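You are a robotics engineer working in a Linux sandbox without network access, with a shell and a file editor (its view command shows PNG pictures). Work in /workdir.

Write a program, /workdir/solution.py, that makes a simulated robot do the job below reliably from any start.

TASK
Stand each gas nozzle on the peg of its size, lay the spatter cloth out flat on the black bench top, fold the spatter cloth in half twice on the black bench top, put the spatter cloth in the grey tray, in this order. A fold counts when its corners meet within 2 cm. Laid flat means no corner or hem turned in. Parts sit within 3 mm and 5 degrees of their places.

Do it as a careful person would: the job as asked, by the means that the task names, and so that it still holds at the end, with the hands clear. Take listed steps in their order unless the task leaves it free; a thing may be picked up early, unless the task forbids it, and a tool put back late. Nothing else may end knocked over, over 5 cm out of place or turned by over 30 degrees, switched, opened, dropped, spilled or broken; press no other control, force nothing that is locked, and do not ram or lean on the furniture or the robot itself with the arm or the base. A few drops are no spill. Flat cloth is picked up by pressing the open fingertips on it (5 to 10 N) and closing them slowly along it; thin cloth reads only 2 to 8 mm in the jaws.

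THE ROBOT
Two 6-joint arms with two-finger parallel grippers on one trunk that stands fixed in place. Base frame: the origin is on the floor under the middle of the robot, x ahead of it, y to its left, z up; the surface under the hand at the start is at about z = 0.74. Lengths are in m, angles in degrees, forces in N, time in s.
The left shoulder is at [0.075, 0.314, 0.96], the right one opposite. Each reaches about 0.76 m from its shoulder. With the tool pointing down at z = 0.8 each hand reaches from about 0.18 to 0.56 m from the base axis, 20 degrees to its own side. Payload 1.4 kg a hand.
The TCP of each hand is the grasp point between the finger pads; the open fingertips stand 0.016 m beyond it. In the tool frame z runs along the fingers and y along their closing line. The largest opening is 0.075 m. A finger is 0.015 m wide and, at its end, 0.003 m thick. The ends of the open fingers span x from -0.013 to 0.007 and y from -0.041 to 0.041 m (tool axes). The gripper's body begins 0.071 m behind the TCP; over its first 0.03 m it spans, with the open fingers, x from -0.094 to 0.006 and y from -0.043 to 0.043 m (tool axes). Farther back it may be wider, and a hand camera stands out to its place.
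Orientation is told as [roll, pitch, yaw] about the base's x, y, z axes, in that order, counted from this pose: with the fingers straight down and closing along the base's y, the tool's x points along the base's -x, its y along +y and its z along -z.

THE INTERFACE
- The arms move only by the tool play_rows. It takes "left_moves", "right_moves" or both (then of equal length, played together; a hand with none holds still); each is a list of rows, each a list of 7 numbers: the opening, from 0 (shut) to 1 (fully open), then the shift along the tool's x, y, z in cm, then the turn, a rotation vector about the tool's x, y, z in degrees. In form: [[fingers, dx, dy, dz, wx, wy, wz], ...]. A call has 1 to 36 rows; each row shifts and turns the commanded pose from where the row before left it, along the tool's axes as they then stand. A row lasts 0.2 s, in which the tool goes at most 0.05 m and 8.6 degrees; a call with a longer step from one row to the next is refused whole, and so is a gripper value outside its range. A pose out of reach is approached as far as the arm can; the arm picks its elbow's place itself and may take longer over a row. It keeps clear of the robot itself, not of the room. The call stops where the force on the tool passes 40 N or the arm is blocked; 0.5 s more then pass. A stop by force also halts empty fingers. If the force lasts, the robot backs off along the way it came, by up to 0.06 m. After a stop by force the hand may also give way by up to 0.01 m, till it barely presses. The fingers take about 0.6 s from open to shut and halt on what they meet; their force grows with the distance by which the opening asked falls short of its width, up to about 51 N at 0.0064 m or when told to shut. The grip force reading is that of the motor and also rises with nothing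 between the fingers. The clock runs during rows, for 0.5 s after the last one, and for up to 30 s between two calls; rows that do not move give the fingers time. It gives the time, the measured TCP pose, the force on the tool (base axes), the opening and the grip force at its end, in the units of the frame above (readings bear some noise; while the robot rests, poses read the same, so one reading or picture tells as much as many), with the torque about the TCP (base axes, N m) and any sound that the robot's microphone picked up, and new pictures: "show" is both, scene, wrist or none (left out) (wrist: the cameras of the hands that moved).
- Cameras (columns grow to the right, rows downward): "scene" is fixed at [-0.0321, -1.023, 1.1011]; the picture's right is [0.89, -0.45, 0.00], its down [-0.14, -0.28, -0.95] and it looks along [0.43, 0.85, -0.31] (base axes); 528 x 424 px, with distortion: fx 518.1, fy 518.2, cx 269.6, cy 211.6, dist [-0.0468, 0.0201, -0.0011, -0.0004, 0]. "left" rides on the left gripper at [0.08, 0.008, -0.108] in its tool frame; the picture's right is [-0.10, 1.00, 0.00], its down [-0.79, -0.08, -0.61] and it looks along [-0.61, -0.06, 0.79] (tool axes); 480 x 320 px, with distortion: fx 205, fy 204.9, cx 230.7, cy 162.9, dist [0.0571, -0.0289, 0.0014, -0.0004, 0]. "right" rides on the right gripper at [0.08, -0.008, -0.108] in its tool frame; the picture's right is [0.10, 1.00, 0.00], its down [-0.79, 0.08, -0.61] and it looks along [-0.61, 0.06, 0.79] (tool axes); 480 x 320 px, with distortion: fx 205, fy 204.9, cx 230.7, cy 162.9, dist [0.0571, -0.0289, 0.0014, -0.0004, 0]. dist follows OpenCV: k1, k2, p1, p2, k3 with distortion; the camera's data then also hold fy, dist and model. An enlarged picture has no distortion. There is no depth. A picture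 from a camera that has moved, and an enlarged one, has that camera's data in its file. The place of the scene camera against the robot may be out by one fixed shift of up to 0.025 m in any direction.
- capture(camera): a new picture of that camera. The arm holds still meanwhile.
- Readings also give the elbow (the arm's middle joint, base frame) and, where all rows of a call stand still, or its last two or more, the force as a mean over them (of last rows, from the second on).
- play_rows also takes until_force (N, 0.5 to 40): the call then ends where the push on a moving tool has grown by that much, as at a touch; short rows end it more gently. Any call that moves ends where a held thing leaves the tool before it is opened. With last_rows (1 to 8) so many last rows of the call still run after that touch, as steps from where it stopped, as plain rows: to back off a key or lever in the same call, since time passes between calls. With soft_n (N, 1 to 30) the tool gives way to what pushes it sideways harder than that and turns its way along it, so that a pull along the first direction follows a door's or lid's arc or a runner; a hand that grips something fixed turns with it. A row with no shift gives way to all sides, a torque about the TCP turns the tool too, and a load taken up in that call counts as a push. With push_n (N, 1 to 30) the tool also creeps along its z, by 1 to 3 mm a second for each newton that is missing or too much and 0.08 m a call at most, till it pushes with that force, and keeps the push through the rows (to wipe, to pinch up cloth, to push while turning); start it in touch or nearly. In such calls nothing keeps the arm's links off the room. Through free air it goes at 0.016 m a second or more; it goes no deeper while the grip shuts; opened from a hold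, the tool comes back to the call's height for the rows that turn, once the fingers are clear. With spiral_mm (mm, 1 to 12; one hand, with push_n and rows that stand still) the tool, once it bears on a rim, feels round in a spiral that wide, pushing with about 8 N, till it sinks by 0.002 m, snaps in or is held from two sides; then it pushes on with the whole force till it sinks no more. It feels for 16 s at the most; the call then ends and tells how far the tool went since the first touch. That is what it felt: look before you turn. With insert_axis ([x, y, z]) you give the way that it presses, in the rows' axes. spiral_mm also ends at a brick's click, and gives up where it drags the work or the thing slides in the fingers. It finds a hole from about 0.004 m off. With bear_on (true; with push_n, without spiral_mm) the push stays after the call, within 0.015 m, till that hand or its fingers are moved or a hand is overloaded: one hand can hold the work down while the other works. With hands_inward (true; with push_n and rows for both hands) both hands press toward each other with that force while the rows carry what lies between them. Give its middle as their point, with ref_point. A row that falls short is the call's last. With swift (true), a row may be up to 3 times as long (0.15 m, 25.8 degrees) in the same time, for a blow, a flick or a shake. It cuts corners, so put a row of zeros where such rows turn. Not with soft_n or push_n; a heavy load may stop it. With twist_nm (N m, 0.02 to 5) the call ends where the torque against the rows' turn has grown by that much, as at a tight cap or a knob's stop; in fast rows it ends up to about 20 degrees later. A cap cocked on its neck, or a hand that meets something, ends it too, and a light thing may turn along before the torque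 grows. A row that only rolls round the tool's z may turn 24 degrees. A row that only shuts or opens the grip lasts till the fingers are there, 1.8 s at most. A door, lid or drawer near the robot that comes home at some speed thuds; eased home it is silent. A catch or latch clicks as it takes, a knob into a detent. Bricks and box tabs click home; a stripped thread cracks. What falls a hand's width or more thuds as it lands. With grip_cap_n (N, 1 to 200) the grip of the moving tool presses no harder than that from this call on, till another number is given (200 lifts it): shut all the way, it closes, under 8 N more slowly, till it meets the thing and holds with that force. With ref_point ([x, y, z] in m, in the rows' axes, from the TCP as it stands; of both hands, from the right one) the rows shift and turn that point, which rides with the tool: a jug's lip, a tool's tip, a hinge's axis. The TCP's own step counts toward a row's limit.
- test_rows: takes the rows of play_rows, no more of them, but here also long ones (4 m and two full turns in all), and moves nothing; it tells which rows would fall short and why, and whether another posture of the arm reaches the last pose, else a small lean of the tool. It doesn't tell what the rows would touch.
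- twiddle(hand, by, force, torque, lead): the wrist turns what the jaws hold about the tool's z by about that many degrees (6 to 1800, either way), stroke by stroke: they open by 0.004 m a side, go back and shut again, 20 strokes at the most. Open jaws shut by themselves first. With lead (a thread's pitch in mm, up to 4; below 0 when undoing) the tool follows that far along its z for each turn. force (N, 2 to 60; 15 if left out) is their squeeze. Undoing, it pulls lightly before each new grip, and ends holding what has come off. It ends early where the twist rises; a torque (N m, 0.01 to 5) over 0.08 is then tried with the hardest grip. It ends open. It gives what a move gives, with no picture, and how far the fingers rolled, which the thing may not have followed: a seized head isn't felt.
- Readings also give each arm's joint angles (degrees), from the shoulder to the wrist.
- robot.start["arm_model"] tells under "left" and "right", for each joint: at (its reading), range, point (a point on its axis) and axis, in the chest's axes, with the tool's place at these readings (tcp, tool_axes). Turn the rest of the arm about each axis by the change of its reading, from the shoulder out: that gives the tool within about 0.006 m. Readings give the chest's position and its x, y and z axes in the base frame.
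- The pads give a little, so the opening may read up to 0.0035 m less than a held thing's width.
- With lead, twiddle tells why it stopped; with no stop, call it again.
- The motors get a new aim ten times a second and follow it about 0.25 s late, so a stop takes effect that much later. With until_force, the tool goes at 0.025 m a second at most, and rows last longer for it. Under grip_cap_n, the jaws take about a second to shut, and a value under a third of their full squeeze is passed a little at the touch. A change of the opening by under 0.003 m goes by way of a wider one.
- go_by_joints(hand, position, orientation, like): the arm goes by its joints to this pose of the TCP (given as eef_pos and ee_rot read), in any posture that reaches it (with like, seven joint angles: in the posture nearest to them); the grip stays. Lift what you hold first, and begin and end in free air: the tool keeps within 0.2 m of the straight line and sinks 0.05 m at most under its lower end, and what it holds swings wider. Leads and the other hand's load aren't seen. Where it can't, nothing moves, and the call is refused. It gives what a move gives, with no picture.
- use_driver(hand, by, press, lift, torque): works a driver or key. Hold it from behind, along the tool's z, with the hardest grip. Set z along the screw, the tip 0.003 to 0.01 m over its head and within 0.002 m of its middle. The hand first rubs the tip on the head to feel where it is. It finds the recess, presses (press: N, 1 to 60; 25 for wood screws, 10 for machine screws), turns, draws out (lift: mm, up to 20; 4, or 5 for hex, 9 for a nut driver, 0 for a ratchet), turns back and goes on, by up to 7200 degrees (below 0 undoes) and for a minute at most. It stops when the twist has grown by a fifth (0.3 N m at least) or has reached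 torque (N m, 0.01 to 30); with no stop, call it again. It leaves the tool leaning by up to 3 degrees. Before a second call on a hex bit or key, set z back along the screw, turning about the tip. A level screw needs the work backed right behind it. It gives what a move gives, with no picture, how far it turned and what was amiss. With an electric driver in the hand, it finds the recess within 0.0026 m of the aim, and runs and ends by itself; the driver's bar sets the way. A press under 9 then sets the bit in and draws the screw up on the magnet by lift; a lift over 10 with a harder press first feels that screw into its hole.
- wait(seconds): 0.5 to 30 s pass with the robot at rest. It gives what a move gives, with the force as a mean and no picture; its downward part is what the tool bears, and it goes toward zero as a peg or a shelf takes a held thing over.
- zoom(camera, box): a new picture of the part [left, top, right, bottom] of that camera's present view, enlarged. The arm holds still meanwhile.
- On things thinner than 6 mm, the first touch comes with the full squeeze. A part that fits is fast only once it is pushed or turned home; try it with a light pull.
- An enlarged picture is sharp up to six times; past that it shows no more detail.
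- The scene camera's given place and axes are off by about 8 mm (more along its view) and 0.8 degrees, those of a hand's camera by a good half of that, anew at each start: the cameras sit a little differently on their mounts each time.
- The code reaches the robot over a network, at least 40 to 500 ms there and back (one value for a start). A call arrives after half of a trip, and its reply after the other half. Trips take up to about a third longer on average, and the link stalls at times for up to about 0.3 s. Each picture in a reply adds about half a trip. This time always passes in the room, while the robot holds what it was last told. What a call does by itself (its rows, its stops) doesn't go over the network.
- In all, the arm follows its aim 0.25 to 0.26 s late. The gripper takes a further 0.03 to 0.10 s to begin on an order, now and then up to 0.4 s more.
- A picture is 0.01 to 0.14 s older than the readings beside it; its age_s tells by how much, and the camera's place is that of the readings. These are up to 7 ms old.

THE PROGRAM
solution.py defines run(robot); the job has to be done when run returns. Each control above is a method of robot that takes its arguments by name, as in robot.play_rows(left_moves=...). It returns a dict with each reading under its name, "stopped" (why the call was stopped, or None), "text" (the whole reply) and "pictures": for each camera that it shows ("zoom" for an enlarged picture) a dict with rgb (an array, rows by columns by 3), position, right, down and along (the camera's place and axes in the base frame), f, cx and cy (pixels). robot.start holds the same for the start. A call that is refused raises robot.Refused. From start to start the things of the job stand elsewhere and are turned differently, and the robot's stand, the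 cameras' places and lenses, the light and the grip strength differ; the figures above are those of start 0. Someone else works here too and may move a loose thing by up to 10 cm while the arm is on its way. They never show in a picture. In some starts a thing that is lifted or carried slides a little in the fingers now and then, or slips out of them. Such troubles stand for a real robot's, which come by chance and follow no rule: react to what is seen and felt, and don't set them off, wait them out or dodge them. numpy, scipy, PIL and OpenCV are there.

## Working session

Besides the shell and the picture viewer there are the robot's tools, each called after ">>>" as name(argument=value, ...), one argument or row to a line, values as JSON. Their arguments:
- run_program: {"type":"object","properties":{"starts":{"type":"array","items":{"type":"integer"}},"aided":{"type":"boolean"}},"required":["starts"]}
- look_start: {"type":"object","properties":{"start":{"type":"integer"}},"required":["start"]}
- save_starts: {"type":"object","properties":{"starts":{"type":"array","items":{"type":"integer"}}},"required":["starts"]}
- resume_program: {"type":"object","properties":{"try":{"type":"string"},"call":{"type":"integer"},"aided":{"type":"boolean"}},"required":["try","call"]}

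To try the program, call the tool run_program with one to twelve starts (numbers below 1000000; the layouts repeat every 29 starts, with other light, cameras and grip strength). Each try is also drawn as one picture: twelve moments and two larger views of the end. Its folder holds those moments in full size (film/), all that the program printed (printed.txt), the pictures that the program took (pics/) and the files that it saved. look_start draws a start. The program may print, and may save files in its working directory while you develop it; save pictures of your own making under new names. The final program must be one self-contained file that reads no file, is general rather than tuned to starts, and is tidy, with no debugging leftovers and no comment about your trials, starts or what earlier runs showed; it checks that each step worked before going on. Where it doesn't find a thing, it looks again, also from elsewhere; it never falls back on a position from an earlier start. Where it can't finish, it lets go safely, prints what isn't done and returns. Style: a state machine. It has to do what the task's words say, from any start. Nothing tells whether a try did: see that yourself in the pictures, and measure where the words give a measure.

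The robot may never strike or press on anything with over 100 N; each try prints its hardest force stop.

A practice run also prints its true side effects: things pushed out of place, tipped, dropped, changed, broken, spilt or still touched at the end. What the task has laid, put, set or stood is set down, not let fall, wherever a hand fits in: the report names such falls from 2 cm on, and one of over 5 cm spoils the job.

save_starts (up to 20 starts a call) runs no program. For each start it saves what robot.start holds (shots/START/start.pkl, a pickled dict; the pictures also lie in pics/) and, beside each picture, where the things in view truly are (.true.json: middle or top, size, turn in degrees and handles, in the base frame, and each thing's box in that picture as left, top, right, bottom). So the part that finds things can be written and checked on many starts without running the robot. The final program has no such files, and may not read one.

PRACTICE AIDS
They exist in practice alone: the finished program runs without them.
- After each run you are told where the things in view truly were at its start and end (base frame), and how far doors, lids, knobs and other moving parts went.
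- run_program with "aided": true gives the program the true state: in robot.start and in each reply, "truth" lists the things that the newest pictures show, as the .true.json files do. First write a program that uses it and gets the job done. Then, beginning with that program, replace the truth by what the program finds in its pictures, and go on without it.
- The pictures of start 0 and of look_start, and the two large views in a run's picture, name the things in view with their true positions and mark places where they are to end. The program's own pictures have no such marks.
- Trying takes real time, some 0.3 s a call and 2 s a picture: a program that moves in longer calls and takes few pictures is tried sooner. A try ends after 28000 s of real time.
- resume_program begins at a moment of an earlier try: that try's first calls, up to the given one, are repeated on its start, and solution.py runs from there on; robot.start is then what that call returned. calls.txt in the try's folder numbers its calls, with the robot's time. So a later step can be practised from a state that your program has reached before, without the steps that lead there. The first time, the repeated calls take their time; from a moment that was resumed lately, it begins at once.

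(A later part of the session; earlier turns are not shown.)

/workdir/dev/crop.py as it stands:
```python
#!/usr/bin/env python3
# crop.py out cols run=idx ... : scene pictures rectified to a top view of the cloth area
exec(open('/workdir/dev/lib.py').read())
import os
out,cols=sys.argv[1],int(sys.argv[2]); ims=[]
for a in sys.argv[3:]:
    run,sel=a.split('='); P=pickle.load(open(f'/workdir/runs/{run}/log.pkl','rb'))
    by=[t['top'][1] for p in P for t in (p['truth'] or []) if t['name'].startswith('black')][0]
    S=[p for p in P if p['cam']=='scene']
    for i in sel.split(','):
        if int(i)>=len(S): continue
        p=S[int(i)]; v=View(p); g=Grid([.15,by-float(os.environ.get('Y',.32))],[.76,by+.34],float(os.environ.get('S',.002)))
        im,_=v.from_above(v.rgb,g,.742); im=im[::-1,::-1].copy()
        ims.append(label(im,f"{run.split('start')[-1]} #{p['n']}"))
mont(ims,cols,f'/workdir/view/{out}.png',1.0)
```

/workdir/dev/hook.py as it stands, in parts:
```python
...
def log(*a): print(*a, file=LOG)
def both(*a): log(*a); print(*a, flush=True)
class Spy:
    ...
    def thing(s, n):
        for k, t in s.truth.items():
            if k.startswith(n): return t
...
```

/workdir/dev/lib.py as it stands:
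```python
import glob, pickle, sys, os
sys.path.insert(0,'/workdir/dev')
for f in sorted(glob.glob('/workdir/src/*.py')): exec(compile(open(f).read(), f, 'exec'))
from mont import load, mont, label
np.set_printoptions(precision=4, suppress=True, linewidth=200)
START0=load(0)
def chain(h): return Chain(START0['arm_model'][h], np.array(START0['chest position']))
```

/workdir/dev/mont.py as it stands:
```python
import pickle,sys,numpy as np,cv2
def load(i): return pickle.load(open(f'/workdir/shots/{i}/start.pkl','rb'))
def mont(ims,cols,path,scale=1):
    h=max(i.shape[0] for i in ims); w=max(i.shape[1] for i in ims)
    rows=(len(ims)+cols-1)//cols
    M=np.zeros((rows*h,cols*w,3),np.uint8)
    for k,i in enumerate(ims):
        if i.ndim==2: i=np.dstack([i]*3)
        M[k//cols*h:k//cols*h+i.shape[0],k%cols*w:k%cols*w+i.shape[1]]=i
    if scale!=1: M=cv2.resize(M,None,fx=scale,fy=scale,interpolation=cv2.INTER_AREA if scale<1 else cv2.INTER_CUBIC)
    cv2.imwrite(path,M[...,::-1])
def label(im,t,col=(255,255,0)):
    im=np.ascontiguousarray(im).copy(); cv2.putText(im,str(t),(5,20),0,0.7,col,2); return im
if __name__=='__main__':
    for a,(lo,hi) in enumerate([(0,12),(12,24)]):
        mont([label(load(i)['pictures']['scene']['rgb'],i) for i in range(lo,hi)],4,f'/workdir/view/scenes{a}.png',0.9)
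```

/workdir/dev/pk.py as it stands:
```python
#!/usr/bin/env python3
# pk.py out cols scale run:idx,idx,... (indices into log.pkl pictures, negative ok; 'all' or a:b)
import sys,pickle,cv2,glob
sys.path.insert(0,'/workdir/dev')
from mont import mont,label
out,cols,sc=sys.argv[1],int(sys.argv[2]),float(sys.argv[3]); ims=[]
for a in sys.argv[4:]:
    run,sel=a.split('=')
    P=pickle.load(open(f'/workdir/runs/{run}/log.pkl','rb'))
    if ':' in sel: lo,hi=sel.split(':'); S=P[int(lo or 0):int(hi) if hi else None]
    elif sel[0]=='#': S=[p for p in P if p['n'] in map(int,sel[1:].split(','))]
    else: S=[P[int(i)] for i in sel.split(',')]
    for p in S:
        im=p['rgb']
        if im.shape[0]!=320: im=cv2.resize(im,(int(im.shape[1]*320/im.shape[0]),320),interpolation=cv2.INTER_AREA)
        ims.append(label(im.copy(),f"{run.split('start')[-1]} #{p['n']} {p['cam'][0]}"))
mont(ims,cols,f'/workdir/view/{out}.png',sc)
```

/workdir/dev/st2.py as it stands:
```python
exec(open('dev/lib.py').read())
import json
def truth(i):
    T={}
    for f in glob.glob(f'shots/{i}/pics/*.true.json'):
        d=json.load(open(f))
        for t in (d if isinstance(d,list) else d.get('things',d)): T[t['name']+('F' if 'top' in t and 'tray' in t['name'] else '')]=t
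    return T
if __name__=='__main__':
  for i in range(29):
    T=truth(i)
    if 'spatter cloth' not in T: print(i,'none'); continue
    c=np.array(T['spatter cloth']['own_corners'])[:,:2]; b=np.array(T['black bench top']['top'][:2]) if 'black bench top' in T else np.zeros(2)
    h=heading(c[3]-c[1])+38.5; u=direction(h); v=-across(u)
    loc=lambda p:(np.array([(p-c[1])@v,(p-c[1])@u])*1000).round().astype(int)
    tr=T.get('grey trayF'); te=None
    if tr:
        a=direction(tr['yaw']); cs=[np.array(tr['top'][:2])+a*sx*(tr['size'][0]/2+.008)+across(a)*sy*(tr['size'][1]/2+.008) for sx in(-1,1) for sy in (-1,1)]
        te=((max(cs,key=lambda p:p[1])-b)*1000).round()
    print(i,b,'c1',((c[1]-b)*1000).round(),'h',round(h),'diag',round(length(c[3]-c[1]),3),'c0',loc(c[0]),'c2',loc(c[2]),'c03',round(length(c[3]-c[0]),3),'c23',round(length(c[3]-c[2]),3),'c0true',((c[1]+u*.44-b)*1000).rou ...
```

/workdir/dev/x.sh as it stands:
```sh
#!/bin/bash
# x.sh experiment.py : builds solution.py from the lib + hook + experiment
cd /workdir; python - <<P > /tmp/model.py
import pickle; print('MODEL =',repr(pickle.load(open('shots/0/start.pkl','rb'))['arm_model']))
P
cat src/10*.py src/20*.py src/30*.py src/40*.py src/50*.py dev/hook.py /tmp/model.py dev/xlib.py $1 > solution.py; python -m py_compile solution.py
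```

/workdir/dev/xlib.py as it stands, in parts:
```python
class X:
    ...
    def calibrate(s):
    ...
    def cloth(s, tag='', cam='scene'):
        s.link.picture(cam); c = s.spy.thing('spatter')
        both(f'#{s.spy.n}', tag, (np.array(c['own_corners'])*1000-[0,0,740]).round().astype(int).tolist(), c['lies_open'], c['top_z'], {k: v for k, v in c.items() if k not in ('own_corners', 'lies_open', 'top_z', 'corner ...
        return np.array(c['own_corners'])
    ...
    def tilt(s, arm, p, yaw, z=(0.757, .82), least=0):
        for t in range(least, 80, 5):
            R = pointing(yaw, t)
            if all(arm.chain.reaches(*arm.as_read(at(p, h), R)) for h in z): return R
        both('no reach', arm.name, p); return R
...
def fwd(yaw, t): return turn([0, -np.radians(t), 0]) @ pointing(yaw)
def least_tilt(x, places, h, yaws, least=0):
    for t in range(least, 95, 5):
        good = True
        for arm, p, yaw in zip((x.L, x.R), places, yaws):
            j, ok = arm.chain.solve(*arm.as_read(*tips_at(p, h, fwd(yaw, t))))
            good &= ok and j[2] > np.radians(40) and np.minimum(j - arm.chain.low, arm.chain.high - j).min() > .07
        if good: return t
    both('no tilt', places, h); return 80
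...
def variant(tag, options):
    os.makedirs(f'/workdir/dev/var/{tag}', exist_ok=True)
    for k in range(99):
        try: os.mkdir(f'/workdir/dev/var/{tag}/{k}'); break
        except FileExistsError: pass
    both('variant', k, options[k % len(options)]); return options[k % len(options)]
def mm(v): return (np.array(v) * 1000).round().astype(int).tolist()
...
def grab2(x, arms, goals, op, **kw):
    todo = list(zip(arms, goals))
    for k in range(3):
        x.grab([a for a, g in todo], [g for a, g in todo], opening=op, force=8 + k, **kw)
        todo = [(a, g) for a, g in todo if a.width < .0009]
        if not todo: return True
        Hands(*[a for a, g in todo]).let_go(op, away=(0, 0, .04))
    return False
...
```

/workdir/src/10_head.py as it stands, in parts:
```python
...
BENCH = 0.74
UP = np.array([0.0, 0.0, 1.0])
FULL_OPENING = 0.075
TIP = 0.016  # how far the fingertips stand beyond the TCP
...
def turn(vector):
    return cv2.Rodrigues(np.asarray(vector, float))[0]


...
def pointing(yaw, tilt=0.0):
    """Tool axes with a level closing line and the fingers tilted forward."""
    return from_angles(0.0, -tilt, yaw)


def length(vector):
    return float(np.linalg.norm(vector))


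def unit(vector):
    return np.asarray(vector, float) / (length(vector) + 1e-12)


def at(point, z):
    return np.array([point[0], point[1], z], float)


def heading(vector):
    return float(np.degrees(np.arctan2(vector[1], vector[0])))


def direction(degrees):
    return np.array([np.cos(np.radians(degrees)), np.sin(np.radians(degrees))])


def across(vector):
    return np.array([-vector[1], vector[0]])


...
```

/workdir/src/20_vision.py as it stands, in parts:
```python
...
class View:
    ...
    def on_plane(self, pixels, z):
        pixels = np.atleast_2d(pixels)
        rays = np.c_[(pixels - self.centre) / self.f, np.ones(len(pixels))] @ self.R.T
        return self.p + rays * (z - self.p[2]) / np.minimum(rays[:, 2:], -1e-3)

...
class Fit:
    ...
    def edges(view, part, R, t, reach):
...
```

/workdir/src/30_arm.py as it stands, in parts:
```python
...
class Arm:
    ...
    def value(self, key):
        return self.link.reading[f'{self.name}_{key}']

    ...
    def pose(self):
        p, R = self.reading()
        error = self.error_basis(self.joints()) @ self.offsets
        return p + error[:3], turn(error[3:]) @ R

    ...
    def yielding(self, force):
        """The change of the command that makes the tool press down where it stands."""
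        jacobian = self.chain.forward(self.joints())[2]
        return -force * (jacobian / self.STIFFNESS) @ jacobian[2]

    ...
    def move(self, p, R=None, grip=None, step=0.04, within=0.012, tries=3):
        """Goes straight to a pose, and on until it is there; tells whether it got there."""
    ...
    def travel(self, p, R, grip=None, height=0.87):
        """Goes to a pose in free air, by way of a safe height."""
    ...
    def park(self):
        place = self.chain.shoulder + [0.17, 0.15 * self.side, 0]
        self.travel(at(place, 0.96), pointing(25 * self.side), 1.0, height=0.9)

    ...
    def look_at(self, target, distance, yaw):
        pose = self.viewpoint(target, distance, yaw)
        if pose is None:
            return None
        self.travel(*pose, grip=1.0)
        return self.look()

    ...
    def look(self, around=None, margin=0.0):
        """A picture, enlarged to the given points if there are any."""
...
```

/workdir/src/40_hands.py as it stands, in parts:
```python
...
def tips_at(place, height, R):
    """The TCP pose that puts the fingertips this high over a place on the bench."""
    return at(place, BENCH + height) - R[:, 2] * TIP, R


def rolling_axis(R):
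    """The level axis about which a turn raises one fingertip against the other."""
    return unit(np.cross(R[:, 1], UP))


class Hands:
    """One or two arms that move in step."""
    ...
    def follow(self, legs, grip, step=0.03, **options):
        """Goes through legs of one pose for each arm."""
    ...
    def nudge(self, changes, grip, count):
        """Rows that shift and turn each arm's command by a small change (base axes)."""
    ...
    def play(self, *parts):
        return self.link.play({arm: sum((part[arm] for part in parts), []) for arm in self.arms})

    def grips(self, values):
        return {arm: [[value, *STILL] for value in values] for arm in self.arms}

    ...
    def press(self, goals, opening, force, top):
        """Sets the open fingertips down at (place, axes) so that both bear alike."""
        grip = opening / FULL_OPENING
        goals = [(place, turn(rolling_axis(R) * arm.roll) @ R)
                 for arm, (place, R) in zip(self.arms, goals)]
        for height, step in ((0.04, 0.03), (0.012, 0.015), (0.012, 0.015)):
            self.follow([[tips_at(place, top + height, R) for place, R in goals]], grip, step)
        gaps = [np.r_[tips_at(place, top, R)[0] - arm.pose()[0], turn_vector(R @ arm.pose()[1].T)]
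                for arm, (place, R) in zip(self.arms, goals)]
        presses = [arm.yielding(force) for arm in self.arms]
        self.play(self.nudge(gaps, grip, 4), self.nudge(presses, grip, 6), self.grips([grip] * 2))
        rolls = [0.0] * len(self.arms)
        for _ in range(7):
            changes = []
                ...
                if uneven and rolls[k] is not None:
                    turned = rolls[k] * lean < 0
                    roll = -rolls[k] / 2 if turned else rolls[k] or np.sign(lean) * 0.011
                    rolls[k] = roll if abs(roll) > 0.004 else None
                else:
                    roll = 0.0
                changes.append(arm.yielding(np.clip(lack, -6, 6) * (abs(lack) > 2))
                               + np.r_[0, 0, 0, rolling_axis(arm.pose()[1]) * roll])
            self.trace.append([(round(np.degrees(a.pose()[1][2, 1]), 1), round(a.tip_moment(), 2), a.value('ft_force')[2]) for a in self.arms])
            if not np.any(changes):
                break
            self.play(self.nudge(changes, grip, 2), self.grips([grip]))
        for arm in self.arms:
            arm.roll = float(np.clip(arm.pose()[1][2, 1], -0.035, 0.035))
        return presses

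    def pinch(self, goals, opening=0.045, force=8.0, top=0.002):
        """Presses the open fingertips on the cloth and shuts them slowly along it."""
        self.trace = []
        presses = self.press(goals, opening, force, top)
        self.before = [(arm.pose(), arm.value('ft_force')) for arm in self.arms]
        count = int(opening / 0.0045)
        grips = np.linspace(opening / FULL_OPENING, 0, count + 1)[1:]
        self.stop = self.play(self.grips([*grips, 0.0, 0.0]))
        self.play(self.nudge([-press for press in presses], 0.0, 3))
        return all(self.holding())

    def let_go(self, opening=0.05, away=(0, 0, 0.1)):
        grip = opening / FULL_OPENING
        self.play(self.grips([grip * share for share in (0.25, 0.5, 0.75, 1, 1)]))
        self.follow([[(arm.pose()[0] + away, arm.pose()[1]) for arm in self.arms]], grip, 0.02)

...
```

View /workdir/view/a.png

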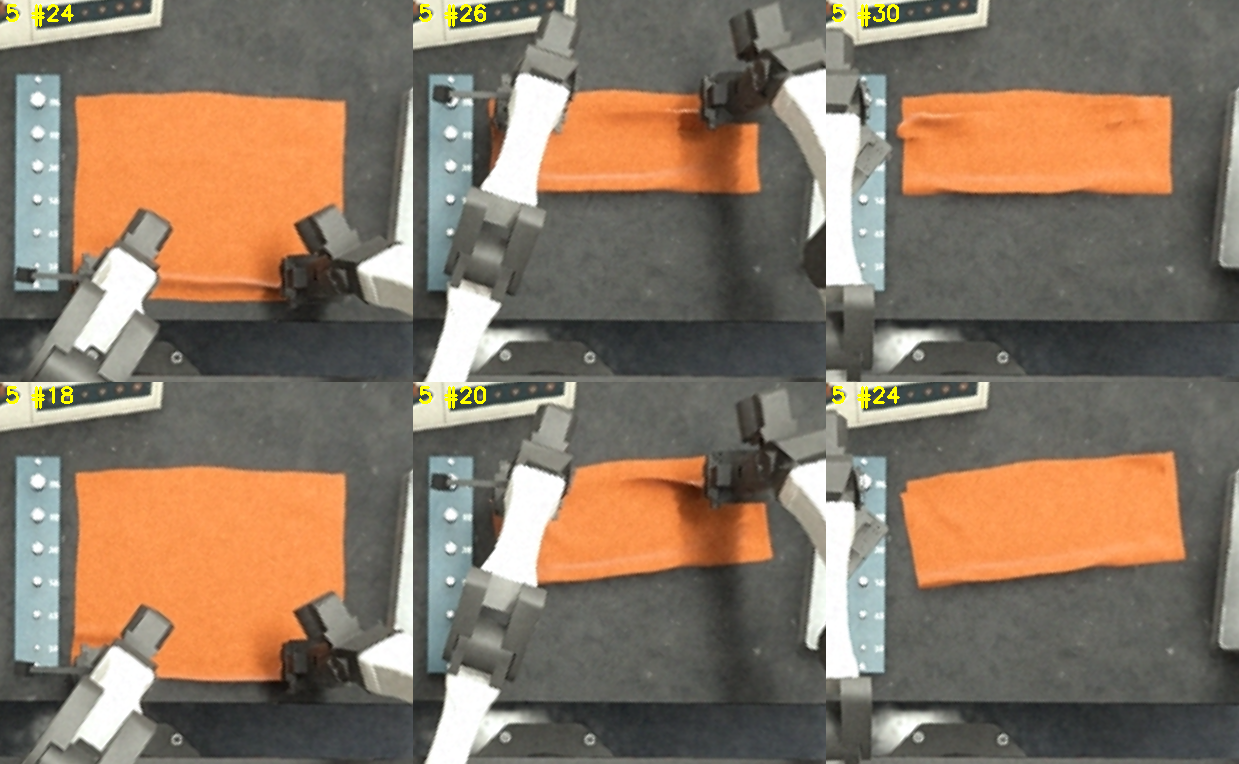

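```bash
cd /workdir; cat >> dev/xlib.py <<'E'
def foldB(x, c, op, outer, end, hend, apex, side=.016):
    L, R = x.L, x.R; H = Hands(L, R)
    far, near = unit(c[2] - c[3]), unit(c[1] - c[0]); ex = across(near)
    pl, pr = c[0] + near * side + ex * (outer + op / 2), c[1] - near * side + ex * (outer + op / 2)
    yaw = heading(ex)
    if not grab2(x, [L, R], [(pl, pointing(yaw - 90)), (pr, pointing(yaw + 90))], op, top=.001): return
    c = x.cloth('gripped')[:, :2]; far = unit(c[2] - c[3])
    for a in (L, R): a.look(np.array([a.pose()[0]]), .035)
    tips = [(a.pose()[0] + a.pose()[1][:, 2] * TIP)[:2] for a in (L, R)]
    both('used', [round(350 - 1000 * (c[k] - t) @ across(far)) for k, t in zip((3, 2), tips)])
    w = length(tips[0] - tips[1]) / 2; mid0 = (tips[0] + tips[1]) / 2
    mid1 = (c[2] + c[3]) / 2 - across(far) * end; yaw1 = heading(across(far))
    legs = []
    for s, h in ((.02, .02), (.25, .55 * apex), (.5, apex), (.6, .92 * apex), (.8, .45 * apex + .5 * hend), (1, hend)):
        m = mid0 + (mid1 - mid0) * s; y = yaw + (yaw1 - yaw) * s; a = across(direction(y))
        places = [m + a * w, m - a * w]
        tt = least_tilt(x, places, h, (y - 90, y + 90))
        legs.append([tips_at(p, h, fwd(y + d, tt)) for p, d in zip(places, (-90, 90))])
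    H.follow(legs[:3], 0, .02); x.cloth('apex')
    H.follow(legs[3:], 0, .015)
    both('w', round(w, 3), 't', tt, 'end err', [mm(a.pose()[0] - g[0]) for a, g in zip((L, R), legs[-1])])
    x.cloth('held')
    for a in (L, R): a.look(np.array([a.pose()[0]]), .06)
    H.let_go(.03, away=(0, 0, .06))
    for a in (L, R): a.look(np.array([a.pose()[0] - UP * .08]), .05)
    c = x.cloth('f1')[:, :2]; both('gaps', mm(c[0] - c[3]), mm(c[1] - c[2]))
    return c
def slide(x, arm, place, vector, force=3, top=.004, yaw=0):
    H = Hands(arm); R = x.tilt(arm, place + np.maximum(vector, 0), yaw)
    for h, step in ((.06, .04), (.02, .02), (.012, .015)): H.follow([[tips_at(place, top + h, R)]], 0, step)
    gap = np.r_[tips_at(place, top, R)[0] - arm.pose()[0], 0, 0, 0]; press = arm.yielding(force)
    H.play(H.nudge([gap], 0, 4), H.nudge([press], 0, 3), H.grips([0]))
    p0 = arm.pose()[0]; f0 = arm.value('ft_force')
    for k in range(3):
        rest = at(vector - (arm.pose()[0] - p0)[:2], 0)
        if length(rest) < .002: break
        H.play(H.nudge([np.r_[rest, 0, 0, 0]], 0, int(length(rest) / .005) + 1))
    both('slide', mm(vector), 'did', mm(arm.pose()[0] - p0), 'off', mm(p0 + R[:, 2] * TIP - at(place, BENCH)), f0, arm.value('ft_force'))
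    H.play(H.nudge([-press + np.r_[0, 0, .02, 0, 0, 0]], 0, 3))
    H.follow([[(arm.pose()[0] + UP * .06, R)]], 0)
E
cat > dev/x13.py <<'E'
def go(x):
    x.calibrate()
    V = variant('x13c', [(.034, -.007, .045, .02, .135), (.04, -.012, .05, .025, .125)])
    c = x.cloth('start')[:, :2]
    c = foldB(x, c, *V)
    if c is None: return
    for arm, t, b in ((x.L, 0, 3), (x.R, 1, 2)):
        slide(x, arm, c[t] + [-.018, -.018 * arm.side], c[b] - c[t])
        c = x.cloth('slid')[:, :2]; both('gaps', mm(c[0] - c[3]), mm(c[1] - c[2]))
    x.L.look_at(at(c[3], BENCH), .22, 0); x.L.look(np.array([at(c[3], BENCH)]), .05); x.L.park()
    x.R.look_at(at(c[2], BENCH), .22, 60); x.R.look(np.array([at(c[2], BENCH)]), .05); x.R.park()
    x.cloth('end')
E
dev/x.sh dev/x13.py
```

```text
(no output)
```

>>> resume_program(
  try="025_start5",
  call=47,
  aided=true,
)

```text
start 5: the program ran to its end; ended at 184 s after 70 calls; force stops 0; side effects: none; picture: runs/029_start5/film.png
truly, at the start (base frame, m): ten millimetre gas nozzle middle [0.416, 0.41, 0.756], turned 133.0 degrees; thirteen millimetre gas nozzle middle [0.365, 0.492, 0.758], turned -154.0 degrees; sixteen millimetre gas nozzle middle [0.306, 0.417, 0.759], turned -116.0 degrees; nineteen millimetre gas nozzle middle [0.567, 0.499, 0.761], turned -131.0 degrees; twenty-two millimetre gas nozzle middle [0.473, 0.343, 0.762], turned -62.0 degrees; twenty-five millimetre gas nozzle middle [0.604, 0.345, 0.763], turned -87.0 degrees; spatter cloth middle [0.462, -0.047, 0.745], its own corners [[0.424, -0.073, 0.744], [0.306, -0.252, 0.741], [0.343, -0.124, 0.742], [0.654, 0.153, 0.765]], 52% lying open; black bench top top [0.6, -0.03, 0.74], turned -90.0 degrees; grey tray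 top [0.469, -0.455, 0.744], turned -95.0 degrees; wide bush middle [0.445, 0.79, 0.757], turned -90.0 degrees; corner boss middle [0.5, 0.79, 0.757], turned -90.0 degrees
truly, at the end (base frame, m): ten millimetre gas nozzle middle [0.416, 0.41, 0.756], turned 133.0 degrees; sixteen millimetre gas nozzle middle [0.306, 0.417, 0.759], turned -116.0 degrees; nineteen millimetre gas nozzle middle [0.567, 0.499, 0.761], turned -131.0 degrees; twenty-two millimetre gas nozzle middle [0.473, 0.343, 0.762], turned -62.0 degrees; twenty-five millimetre gas nozzle middle [0.604, 0.345, 0.763], turned -87.0 degrees; spatter cloth middle [0.55, -0.044, 0.742], its own corners [[0.607, 0.186, 0.741], [0.639, -0.247, 0.743], [0.654, -0.261, 0.741], [0.627, 0.178, 0.741]], 55% lying open; black bench top top [0.6, -0.03, 0.74], turned -90.0 degrees; grey tray top [0.469, -0.455, 0.744], turned -95.0 degrees; grey tray middle [0.469, -0.455, 0.757], turned -95.0 degrees; wide bush middle [0.445, 0.79, 0.757], turned -90.0 degrees
variant 0 (0.034, -0.007, 0.045, 0.02, 0.135)
#3 start [[274, 209, 1], [283, -230, 1], [635, -234, 1], [625, 204, 1]] 1.0 0.746 {}
pinch left 0.0015 7 tip [ 1. -2. -1.] roll 2.4 8.8 moved [4. 3. 7.]
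pinch right 0.0 7 tip [-0.  0.  0.] roll -0.2 6.8 moved [ 1. -0.  1.]
pinch right 0.0015 4 tip [-2.  1.  0.] roll -0.3 7.9 moved [ 4. -1.  1.]
#30 gripped [[287, 212, 8], [286, -219, 1], [621, -241, 1], [622, 197, 1]] 1.0 0.756 {}
used [17, 24]
#34 apex [[427, 205, 129], [422, -201, 121], [632, -244, 1], [613, 193, 1]] 0.63 0.893 {}
w 0.204 t 10 end err [[-3, -1, -1], [0, 1, 2]]
#36 held [[571, 201, 21], [564, -207, 8], [641, -247, 1], [611, 191, 1]] 0.54 0.784 {}
#43 f1 [[589, 198, 8], [624, -232, 10], [640, -247, 1], [610, 191, 1]] 0.54 0.758 {}
gaps [-21, 7] [-16, 15]
slide [21, -7] did [21, -7, 0] off [-2, 1, 1] [-1.2, 0.1, 3.4] [-5.7, 1.7, 4.0]
#52 slid [[610, 191, 1], [622, -233, 10], [638, -248, 1], [630, 182, 1]] 0.54 0.759 {}
gaps [-20, 9] [-16, 15]
slide [16, -15] did [17, -16, 0] off [-3, 0, -1] [-3.3, -0.3, 3.0] [-2.0, -0.5, 1.4]
#61 slid [[607, 186, 1], [639, -247, 3], [654, -261, 1], [627, 178, 1]] 0.55 0.759 {}
gaps [-20, 8] [-15, 14]
#70 end [[607, 186, 1], [639, -247, 3], [654, -261, 1], [627, 178, 1]] 0.55 0.759 {}
real 338
```

```bash
cd /workdir; python dev/pk.py b 4 0.85 029_start5=4,5,8,9,10,11,16,18; S=.0018 python dev/crop.py a 4 029_start5=1,2,3,4
```

```text
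(no output)
```

View /workdir/view/b.png

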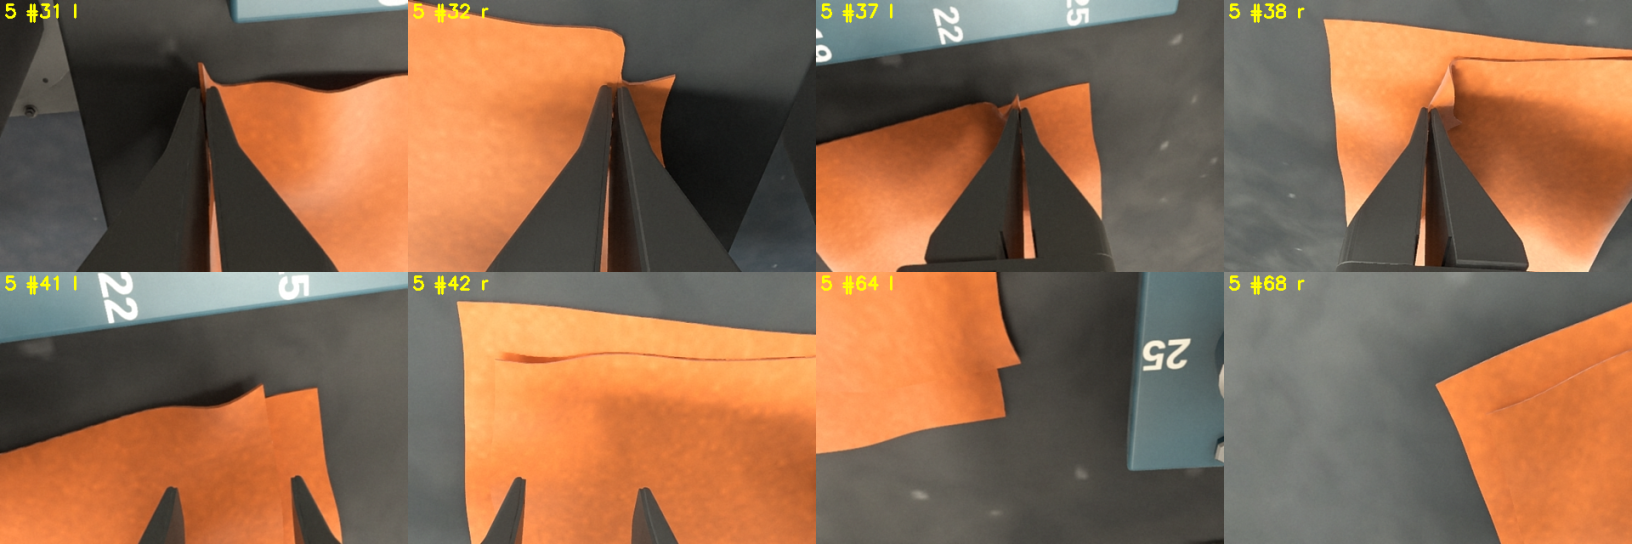

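View /workdir/view/a.png

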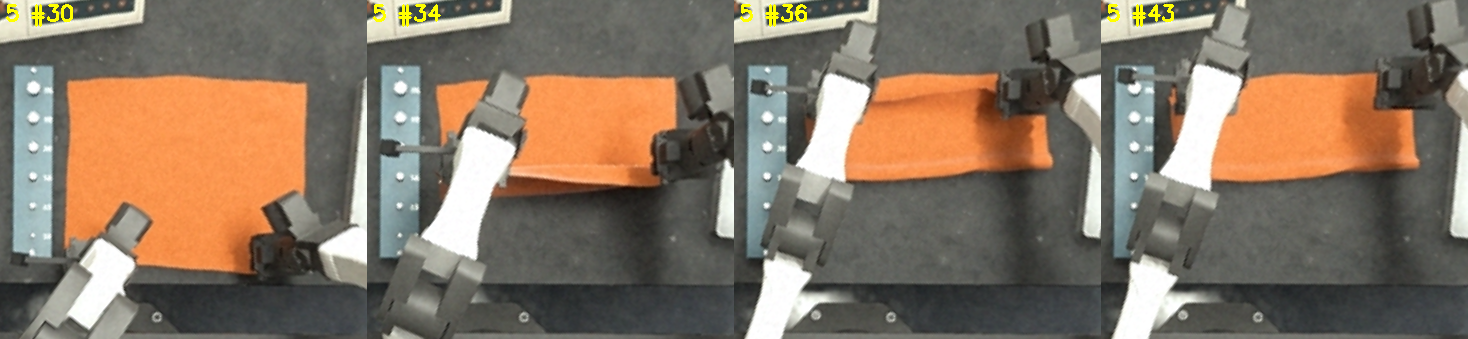

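```bash
cd /workdir; grep -h "^trace" runs/02[789]_start5/log.txt | sed 's/np.float64//g; s/[()]//g'; python - <<P
exec(open('dev/st2.py').read().split('for ')[0]) if 0 else None
import json,glob
for k in (1,3,5,10,14,16,18,21,23,24,25,28):
    f=sorted(glob.glob(f'shots/{k}/**/*scene*.true.json',recursive=True))[0]
    d=json.load(open(f)); d=d if isinstance(d,list) else d.get('things',d)
    c=[t for t in d if t['name'].startswith('spatter')][0]; b=[t for t in d if t['name'].startswith('black')][0]
    print(k,c['own_corners'][1],b['top'][:2])
P
```

```text
trace [[0.2, -0.04, 5.4, 0.7, -0.14, 8.1], [0.1, -0.09, 8.0, 0.6, -0.19, 8.3], [-0.1, 0.01, 8.8, -0.2, 0.13, 8.6], [-0.1, -0.01, 8.1, -0.2, 0.1, 8.8], [-0.2, 0.02, 8.1, -0.2, 0.06, 8.3]]
trace [[-0.0, 0.0, 9.2]]
trace [[-0.1, 0.13, 5.7, 0.3, -0.06, 7.6], [0.2, 0.19, 10.2, 0.3, -0.06, 6.8], [0.6, 0.1, 8.0, 0.3, -0.11, 7.9], [1.3, 0.12, 9.3, 0.1, -0.03, 9.1], [1.8, 0.12, 8.6, 0.1, -0.07, 9.1], [2.2, -0.12, 7.8, 0.1, 0.01, 9.1], [2.2, -0.15, 8.2, 0.1, -0.01, 9.4]]
trace [[0.0, 0.11, 7.7, -0.2, 0.04, 10.4], [0.3, 0.17, 10.4, -0.2, -0.03, 7.3], [0.8, 0.1, 6.9, -0.2, 0.01, 6.8], [1.2, 0.11, 6.3, -0.2, -0.01, 6.5], [1.9, 0.09, 5.3, -0.2, -0.04, 6.3], [2.4, -0.11, 10.4, -0.2, -0.06, 7.4], [2.4, -0.02, 5.5, -0.2, -0.01, 8.0]]
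trace [[0.7, -0.15, 9.0], [0.3, -0.11, 11.4], [-0.4, 0.11, 9.5], [-0.3, 0.07, 7.9]]
1 [0.306, -0.185, 0.741] [0.55, 0.02]
3 [0.394, -0.148, 0.741] [0.6, 0.07]
5 [0.306, -0.252, 0.741] [0.6, -0.03]
10 [0.267, -0.236, 0.741] [0.6, -0.03]
14 [0.187, -0.177, 0.741] [0.5, 0.02]
16 [0.323, -0.178, 0.741] [0.6, 0.02]
18 [0.289, -0.205, 0.741] [0.55, -0.03]
21 [0.351, -0.058, 0.741] [0.6, 0.12]
23 [0.308, -0.156, 0.741] [0.6, 0.07]
24 [0.352, -0.252, 0.741] [0.6, -0.03]
25 [0.208, -0.241, 0.741] [0.55, -0.08]
28 [0.397, -0.228, 0.745] [0.6, 0.02]
```

```bash
cd /workdir; cat > src/25_cloth.py <<'E'


# ---------------------------------------------------------------- the cloth in the picture

def cloth_mask(view):
    orange = (view.warmth > 0.25) & (view.redness > 0.08) & (view.hidden == 0)
    return cv2.morphologyEx(orange.astype(np.uint8), cv2.MORPH_OPEN, np.ones((3, 3)))


def cloth_edges(view, z):
    """Points of the cloth's outline that are really seen, on a level plane."""
    contours, _ = cv2.findContours(cloth_mask(view), cv2.RETR_EXTERNAL, cv2.CHAIN_APPROX_NONE)
    least = (0.05 * view.f / (view.p[2] - z)) ** 2 / 4
    pixels = [contour[:, 0] for contour in contours if cv2.contourArea(contour) > least]
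    if not pixels:
        return np.zeros((0, 2))
    pixels = np.vstack(pixels)
    margin = 2 * int(2 + view.f / 80) + 1
    blind = cv2.dilate(view.hidden, np.ones((margin, margin)))
    blind[[0, -1]] = blind[:, [0, -1]] = 1
    return view.on_plane(pixels[blind[pixels[:, 1], pixels[:, 0]] == 0], z)[:, :2]


class Corner:
    """A corner of an outline, the ways in which its two hems leave it, and its bluntness."""

    def __init__(self, edges, guess, ways, within=0.04, span=0.045):
        near = edges[np.linalg.norm(edges - guess, axis=1) < within + span]
        self.found = len(near) > 10
        if not self.found:
            return
        self.p = near[np.argmin(near @ (ways[0] + ways[1]))]
        offsets = edges - self.p
        distances = np.linalg.norm(offsets, axis=1)
        middles, self.ways = [], []
        for way, other in (ways, ways[::-1]):
            hem = edges[(distances > 0.004) & (distances < span) & (offsets @ way > offsets @ other)]
            if len(hem) < 5 or np.ptp(hem @ way) < 0.012:
                self.found = False
                return
            line = cv2.fitLine(hem.astype(np.float32), cv2.DIST_L1, 0, 1e-4, 1e-3).ravel()
            middles.append(line[2:])
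            self.ways.append(line[:2] * np.sign(line[:2] @ way))
        self.angle = float(np.degrees(np.arccos(np.clip(self.ways[0] @ self.ways[1], -1, 1))))
        self.found = length(self.p - guess) < within and 50 < self.angle < 130

    def inside(self, first, second):
        """The place so far along the first hem and so far along the second."""
        return self.p + self.ways[0] * first + self.ways[1] * second
E
sed -i 's#src/20\*.py#src/2*.py#' dev/x.sh; cat dev/lib.py
python - <<'P'
import re
s=open('/workdir/src/40_hands.py').read()
s=s.replace("""        goals = [(place, turn(rolling_axis(R) * arm.roll) @ R)
                 for arm, (place, R) in zip(self.arms, goals)]
""","""        slopes = [R[2, 1] for _, R in goals]
        goals = [(place, turn(rolling_axis(R) * arm.roll) @ R)
                 for arm, (place, R) in zip(self.arms, goals)]
""").replace("""        for arm in self.arms:
            arm.roll = float(np.clip(arm.pose()[1][2, 1], -0.035, 0.035))
""","""        for arm, slope in zip(self.arms, slopes):
            arm.roll = float(np.clip(arm.pose()[1][2, 1] - slope, -0.035, 0.035))
""").replace("""    def pinch(self, goals, opening=0.045, force=8.0, top=0.002):""","""    def pinch(self, goals, opening=0.045, force=8.0, top=0.002, roll=0.0):""").replace("""        count = int(opening / 0.0045)
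""","""        if roll: self.play(self.nudge([np.r_[0, 0, 0, rolling_axis(a.pose()[1]) * roll] for a in self.arms], opening / FULL_OPENING, 2))
        count = int(opening / 0.0045)
""")
open('/workdir/src/40_hands.py','w').write(s)
P
cat > dev/x14.py <<'E'
def go(x):
    x.calibrate(); R = x.R; H = Hands(R)
    c = x.cloth('start')[:, :2]
    h = heading(c[3] - c[1]) + 38.5; ey = direction(h); ex = -across(ey)
    V = [(.034, .027, 0), (.034, .020, 0), (.045, .027, 1.2), (.028, .015, 0), (.045, .035, 0), (.034, .027, 1.)]
    guess = c[1]; home = None
    for n in range(12):
        k = (n + x.k) % 6; op, d, extra = V[k]
        R.travel(*tips_at(guess + ex * .008 + ey * .03, .05, pointing(heading(ex) + 90)), op / .075, height=.8)
        v = R.look(np.array([at(guess + (ex + ey) * .015, BENCH)]), .05)
        t = x.spy.thing('spatter')['own_corners'][1]
        K = Corner(cloth_edges(v, BENCH + .002), guess, (ex, ey))
        if not K.found: both('no corner', mm(t)); break
        nx = -across(K.ways[1]); p = K.p + K.ways[1] * .016 + nx * (d - op / 2)
        Q = pointing(heading(nx) + 90); Q = turn(rolling_axis(Q) * -.0015 / op) @ Q
        H.pinch([(p, Q)], op, 8, .001, -np.radians(extra))
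        (P, Q1), F = H.before[0]
        R.move(R.pose()[0] + UP * .02, step=.01, tries=1)
        R.look(np.array([R.pose()[0]]), .03)
        t2 = np.array(x.spy.thing('spatter')['own_corners'][1]); P2, Q2 = R.pose(); err = K.p - t[:2]
        rel = t2 + at(err, 0) - (P2 + Q2[:, 2] * TIP)
        both(k, 'w', round(R.width * 1000, 1), 'rel', mm([rel[:2] @ nx, rel[:2] @ K.ways[1], rel[2]]), 'n', len(H.trace), 'roll', round(np.degrees(Q1[2, 1]), 1), H.trace[-1][0][1:], 'tip', mm(((P + Q1[:, 2] * TIP)[:2] - p) @ nx), 'err', mm(err), round(K.angle))
        log(H.trace)
        if home is None: home = K.p
        if R.width > .0009:
            H.follow([[tips_at(home + ey * .016 + ex * .012, .012, pointing(heading(ex) + 90))]], 0, .01)
        H.let_go(.03, away=(0, 0, .03))
        guess = home
E
sed -i 's/round(np.degrees(a.pose()\[1\]\[2, 1\]), 1), round(a.tip_moment(), 2)/round(float(np.degrees(a.pose()[1][2, 1])), 1), round(a.tip_moment(), 2)/' src/40_hands.py
dev/x.sh dev/x14.py
```

```text
import glob, pickle, sys, os
sys.path.insert(0,'/workdir/dev')
for f in sorted(glob.glob('/workdir/src/*.py')): exec(compile(open(f).read(), f, 'exec'))
from mont import load, mont, label
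np.set_printoptions(precision=4, suppress=True, linewidth=200)
START0=load(0)
def chain(h): return Chain(START0['arm_model'][h], np.array(START0['chest position']))
```

>>> run_program(
  starts=[1,3,5,16,24],
  aided=true,
)

```text
start 1: the program ran to its end; ended at 100 s after 53 calls; force stops 0; side effects: none; picture: runs/030_start1/film.png
truly, at the start (base frame, m): ten millimetre gas nozzle middle [0.388, 0.447, 0.756], turned -37.0 degrees; thirteen millimetre gas nozzle middle [0.467, 0.362, 0.758], turned -84.0 degrees; sixteen millimetre gas nozzle middle [0.412, 0.398, 0.759], turned -49.0 degrees; nineteen millimetre gas nozzle middle [0.491, 0.42, 0.761], turned -2.0 degrees; twenty-two millimetre gas nozzle middle [0.573, 0.395, 0.762], turned 152.0 degrees; twenty-five millimetre gas nozzle middle [0.499, 0.472, 0.763], turned 113.0 degrees; spatter cloth middle [0.43, 0.041, 0.745], its own corners [[0.397, 0.009, 0.744], [0.306, -0.185, 0.741], [0.324, -0.053, 0.742], [0.591, 0.266, 0.765]], 51% lying open; black bench top top [0.55, 0.02, 0.74], turned -90.0 degrees; grey tray top [0.436, -0.385, 0.744], turned -109.0 degrees
truly, at the end (base frame, m): ten millimetre gas nozzle middle [0.388, 0.447, 0.756], turned -37.0 degrees; thirteen millimetre gas nozzle middle [0.467, 0.362, 0.758], turned -84.0 degrees; sixteen millimetre gas nozzle middle [0.412, 0.398, 0.759], turned -49.0 degrees; nineteen millimetre gas nozzle middle [0.491, 0.42, 0.761], turned -2.0 degrees; twenty-two millimetre gas nozzle middle [0.573, 0.395, 0.762], turned 152.0 degrees; twenty-five millimetre gas nozzle middle [0.499, 0.472, 0.763], turned 113.0 degrees; spatter cloth middle [0.41, 0.006, 0.745], its own corners [[0.377, -0.024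, 0.744], [0.274, -0.214, 0.741], [0.3, -0.082, 0.742], [0.577, 0.228, 0.765]], 52% lying open; black bench top top [0.55, 0.02, 0.74], turned -90.0 degrees; grey tray top [0.436, -0.385, 0.744], turned -109.0 degrees; grey tray middle [0.436, -0.385, 0.757], turned -109.0 degrees
#3 start [[397, 9, 4], [306, -185, 1], [324, -53, 2], [591, 266, 25]] 0.51 0.768 {}
1 w 1.8 rel [1, -11, 5] n 2 roll -1.9 (0.05, 7.4) tip -2 err [-5, -6] 90
2 w 1.8 rel [-2, -5, 20] n 3 roll -1.3 (0.05, 7.4) tip -1 err [-7, -3] 105
3 w 1.8 rel [0, -13, 10] n 6 roll -2.5 (0.14, 9.6) tip 0 err [-7, -3] 99
no corner [274, -214, 741]
real 381

start 3: the program ran to its end; ended at 93 s after 67 calls; force stops 0; side effects: none; picture: runs/030_start3/film.png
truly, at the start (base frame, m): ten millimetre gas nozzle middle [0.576, 0.411, 0.756], turned 22.0 degrees; thirteen millimetre gas nozzle middle [0.347, 0.555, 0.758], turned 43.0 degrees; sixteen millimetre gas nozzle middle [0.516, 0.437, 0.759], turned 3.0 degrees; nineteen millimetre gas nozzle middle [0.486, 0.507, 0.761], turned 97.0 degrees; twenty-two millimetre gas nozzle middle [0.401, 0.509, 0.762], turned -118.0 degrees; twenty-five millimetre gas nozzle middle [0.506, 0.582, 0.763], turned 49.0 degrees; spatter cloth middle [0.509, 0.082, 0.745], its own corners [[0.477, 0.049, 0.744], [0.394, -0.148, 0.741], [0.406, -0.016, 0.742], [0.662, 0.312, 0.765]], 51% lying open; black bench top top [0.6, 0.07, 0.74], turned -90.0 degrees; grey tray top [0.519, -0.32, 0.744], turned -85.0 degrees
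truly, at the end (base frame, m): ten millimetre gas nozzle middle [0.576, 0.411, 0.756], turned 22.0 degrees; thirteen millimetre gas nozzle middle [0.347, 0.555, 0.758], turned 43.0 degrees; sixteen millimetre gas nozzle middle [0.516, 0.437, 0.759], turned 3.0 degrees; nineteen millimetre gas nozzle middle [0.486, 0.507, 0.761], turned 97.0 degrees; twenty-two millimetre gas nozzle middle [0.401, 0.509, 0.762], turned -118.0 degrees; twenty-five millimetre gas nozzle middle [0.506, 0.582, 0.763], turned 49.0 degrees; spatter cloth middle [0.49, 0.054, 0.745], its own corners [[0.459, 0.025, 0.745], [0.354, -0.164, 0.741], [0.382, -0.034, 0.742], [0.658, 0.277, 0.765]], 52% lying open; black bench top top [0.6, 0.07, 0.74], turned -90.0 degrees; grey tray top [0.519, -0.32, 0.744], turned -85.0 degrees; grey tray middle [0.519, -0.32, 0.757], turned -85.0 degrees
#3 start [[477, 49, 4], [394, -148, 1], [406, -16, 2], [662, 312, 25]] 0.51 0.768 {}
3 w 0.0 rel [-1, -13, -8] n 3 roll -2.3 (0.0, 8.9) tip -2 err [-8, 0] 90
4 w 1.9 rel [-4, -3, 1] n 3 roll -1.2 (0.0, 9.1) tip -1 err [-8, 2] 91
5 w 1.8 rel [-4, -10, 2] n 2 roll -1.7 (-0.04, 9.2) tip -2 err [-8, 3] 99
0 w 1.8 rel [-4, -15, 19] n 6 roll -1.7 (-0.01, 9.1) tip -1 err [-9, 3] 110
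no corner [354, -164, 741]
real 364

start 5: the program ran to its end; ended at 145 s after 87 calls; force stops 0; side effects: none; picture: runs/030_start5/film.png
truly, at the start (base frame, m): ten millimetre gas nozzle middle [0.416, 0.41, 0.756], turned 133.0 degrees; thirteen millimetre gas nozzle middle [0.365, 0.492, 0.758], turned -154.0 degrees; sixteen millimetre gas nozzle middle [0.306, 0.417, 0.759], turned -116.0 degrees; nineteen millimetre gas nozzle middle [0.567, 0.499, 0.761], turned -131.0 degrees; twenty-two millimetre gas nozzle middle [0.473, 0.343, 0.762], turned -62.0 degrees; twenty-five millimetre gas nozzle middle [0.604, 0.345, 0.763], turned -87.0 degrees; spatter cloth middle [0.462, -0.047, 0.745], its own corners [[0.424, -0.073, 0.744], [0.306, -0.252, 0.741], [0.343, -0.124, 0.742], [0.654, 0.153, 0.765]], 52% lying open; black bench top top [0.6, -0.03, 0.74], turned -90.0 degrees; grey tray top [0.469, -0.455, 0.744], turned -95.0 degrees; wide bush middle [0.445, 0.79, 0.757], turned -90.0 degrees; corner boss middle [0.5, 0.79, 0.757], turned -90.0 degrees
truly, at the end (base frame, m): ten millimetre gas nozzle middle [0.416, 0.41, 0.756], turned 133.0 degrees; thirteen millimetre gas nozzle middle [0.365, 0.492, 0.758], turned -154.0 degrees; sixteen millimetre gas nozzle middle [0.306, 0.417, 0.759], turned -116.0 degrees; nineteen millimetre gas nozzle middle [0.567, 0.499, 0.761], turned -131.0 degrees; twenty-two millimetre gas nozzle middle [0.473, 0.343, 0.762], turned -62.0 degrees; twenty-five millimetre gas nozzle middle [0.604, 0.345, 0.763], turned -87.0 degrees; spatter cloth middle [0.434, -0.076, 0.745], its own corners [[0.396, -0.099, 0.744], [0.259, -0.261, 0.741], [0.309, -0.141, 0.742], [0.642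, 0.108, 0.765]], 52% lying open; black bench top top [0.6, -0.03, 0.74], turned -90.0 degrees; grey tray top [0.469, -0.455, 0.744], turned -95.0 degrees; grey tray middle [0.469, -0.455, 0.757], turned -95.0 degrees; wide bush middle [0.445, 0.79, 0.757], turned -90.0 degrees; corner boss middle [0.5, 0.79, 0.757], turned -90.0 degrees; wide bush middle [0.445, 0.84, 0.757], turned -90.0 degrees
#3 start [[424, -73, 4], [306, -252, 1], [343, -124, 2], [654, 153, 25]] 0.52 0.768 {}
5 w 1.5 rel [-1, -13, 2] n 6 roll -2.6 (0.01, 8.0) tip -2 err [-8, -5] 90
0 w 1.9 rel [-3, 1, -3] n 1 roll -2.3 (0.03, 7.7) tip -2 err [-9, -4] 102
1 w 1.9 rel [0, -11, 5] n 4 roll -2.2 (-0.01, 8.4) tip 0 err [-6, -8] 101
2 w 2.3 rel [-2, -8, 5] n 7 roll -2.0 (0.08, 7.7) tip -2 err [-8, -4] 101
3 w 1.9 rel [-3, -7, 16] n 2 roll -3.0 (0.02, 6.6) tip 0 err [-9, -4] 106
no corner [259, -261, 741]
real 603

start 16: the program ran to its end; ended at 147 s after 97 calls; force stops 0; side effects: none; picture: runs/030_start16/film.png
truly, at the start (base frame, m): ten millimetre gas nozzle middle [0.509, 0.462, 0.756], turned 104.0 degrees; thirteen millimetre gas nozzle middle [0.572, 0.454, 0.758], turned 134.0 degrees; sixteen millimetre gas nozzle middle [0.584, 0.519, 0.759], turned -167.0 degrees; nineteen millimetre gas nozzle middle [0.449, 0.542, 0.761], turned -46.0 degrees; twenty-two millimetre gas nozzle middle [0.389, 0.542, 0.762], turned -120.0 degrees; twenty-five millimetre gas nozzle middle [0.351, 0.387, 0.763], turned 68.0 degrees; spatter cloth middle [0.45, 0.046, 0.745], its own corners [[0.417, 0.014, 0.744], [0.323, -0.178, 0.741], [0.342, -0.046, 0.742], [0.614, 0.269, 0.765]], 51% lying open; black bench top top [0.6, 0.02, 0.74], turned -90.0 degrees;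 grey tray top [0.45, -0.38, 0.744], turned -72.0 degrees; wide bush middle [0.445, 0.84, 0.757], turned -90.0 degrees; grey tray middle [0.45, -0.38, 0.757], turned -72.0 degrees
truly, at the end (base frame, m): ten millimetre gas nozzle middle [0.509, 0.462, 0.756], turned 104.0 degrees; thirteen millimetre gas nozzle middle [0.572, 0.454, 0.758], turned 134.0 degrees; sixteen millimetre gas nozzle middle [0.584, 0.519, 0.759], turned -167.0 degrees; nineteen millimetre gas nozzle middle [0.449, 0.542, 0.761], turned -46.0 degrees; twenty-two millimetre gas nozzle middle [0.389, 0.542, 0.762], turned -120.0 degrees; twenty-five millimetre gas nozzle middle [0.351, 0.387, 0.763], turned 68.0 degrees; spatter cloth middle [0.42, 0.002, 0.745], its own corners [[0.385, -0.025, 0.744], [0.287, -0.196, 0.741], [0.303, -0.076, 0.742], [0.606, 0.209, 0.765]], 51% lying open; black bench top top [0.6, 0.02, 0.74], turned -90.0 degrees; grey tray top [0.45, -0.38, 0.744], turned -72.0 degrees; grey tray middle [0.45, -0.38, 0.757], turned -72.0 degrees; wide bush middle [0.445, 0.84, 0.757], turned -90.0 degrees
#3 start [[417, 14, 4], [323, -178, 1], [342, -46, 2], [614, 269, 25]] 0.51 0.768 {}
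4 w 2.6 rel [1, -13, -2] n 4 roll -3.7 (-0.09, 6.8) tip 2 err [2, 13] 89
5 w 2.3 rel [0, -8, -4] n 7 roll -5.4 (0.05, 5.6) tip -2 err [2, 14] 97
0 w 2.6 rel [0, -17, -1] n 3 roll -5.2 (-0.06, 7.5) tip 0 err [1, 14] 114
1 w 1.7 rel [1, -3, -5] n 7 roll -5.4 (0.01, 8.3) tip 0 err [0, 14] 121
2 w 2.0 rel [-7, -7, -3] n 7 roll -4.3 (-0.09, 4.7) tip -2 err [-8, 19] 109
no corner [287, -196, 741]
real 612

start 24: the program ran to its end; ended at 97 s after 55 calls; force stops 0; side effects: none; picture: runs/030_start24/film.png
truly, at the start (base frame, m): ten millimetre gas nozzle middle [0.445, 0.476, 0.756], turned -54.0 degrees; thirteen millimetre gas nozzle middle [0.465, 0.385, 0.758], turned 42.0 degrees; sixteen millimetre gas nozzle middle [0.304, 0.328, 0.759], turned -142.0 degrees; nineteen millimetre gas nozzle middle [0.616, 0.382, 0.761], turned 107.0 degrees; twenty-two millimetre gas nozzle middle [0.546, 0.419, 0.762], turned 110.0 degrees; twenty-five millimetre gas nozzle middle [0.381, 0.366, 0.763], turned -153.0 degrees; spatter cloth middle [0.501, -0.042, 0.745], its own corners [[0.464, -0.07, 0.744], [0.352, -0.252, 0.741], [0.384, -0.123, 0.742], [0.686, 0.163, 0.765]], 52% lying open; black bench top top [0.6, -0.03, 0.74], turned -90.0 degrees; grey tray top [0.484, -0.429, 0.744], turned -70.0 degrees; grey tray middle [0.484, -0.429, 0.757], turned -70.0 degrees; wide bush middle [0.445, 0.79, 0.757], turned -90.0 degrees
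truly, at the end (base frame, m): ten millimetre gas nozzle middle [0.445, 0.476, 0.756], turned -54.0 degrees; thirteen millimetre gas nozzle middle [0.465, 0.385, 0.758], turned 42.0 degrees; sixteen millimetre gas nozzle middle [0.304, 0.328, 0.759], turned -142.0 degrees; nineteen millimetre gas nozzle middle [0.616, 0.382, 0.761], turned 107.0 degrees; twenty-two millimetre gas nozzle middle [0.546, 0.419, 0.762], turned 110.0 degrees; twenty-five millimetre gas nozzle middle [0.381, 0.366, 0.763], turned -153.0 degrees; spatter cloth middle [0.476, -0.076, 0.745], its own corners [[0.44, -0.102, 0.744], [0.31, -0.274, 0.742], [0.355, -0.149, 0.742], [0.671, 0.122, 0.765]], 52% lying open; black bench top top [0.6, -0.03, 0.74], turned -90.0 degrees; grey tray top [0.484, -0.429, 0.744], turned -70.0 degrees; grey tray middle [0.484, -0.429, 0.757], turned -70.0 degrees; wide bush middle [0.445, 0.79, 0.757], turned -90.0 degrees
#3 start [[464, -70, 4], [352, -252, 1], [384, -123, 2], [686, 163, 25]] 0.52 0.768 {}
0 w 0.9 rel [0, -15, 6] n 3 roll -2.5 (-0.04, 7.7) tip -2 err [-11, -6] 90
1 w 0.7 rel [-1, -9, 14] n 7 roll -2.6 (-0.06, 6.6) tip -4 err [-12, -3] 93
2 w 2.0 rel [-2, -10, 23] n 5 roll -2.2 (0.08, 7.8) tip -2 err [-12, -3] 92
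no corner [310, -274, 742]
real 356
```

```bash
cd /workdir; python dev/pk.py b 6 0.55 030_start1=3:10 030_start3=3:12 030_start5=3:14 030_start24=3:10
```

```text
(no output)
```

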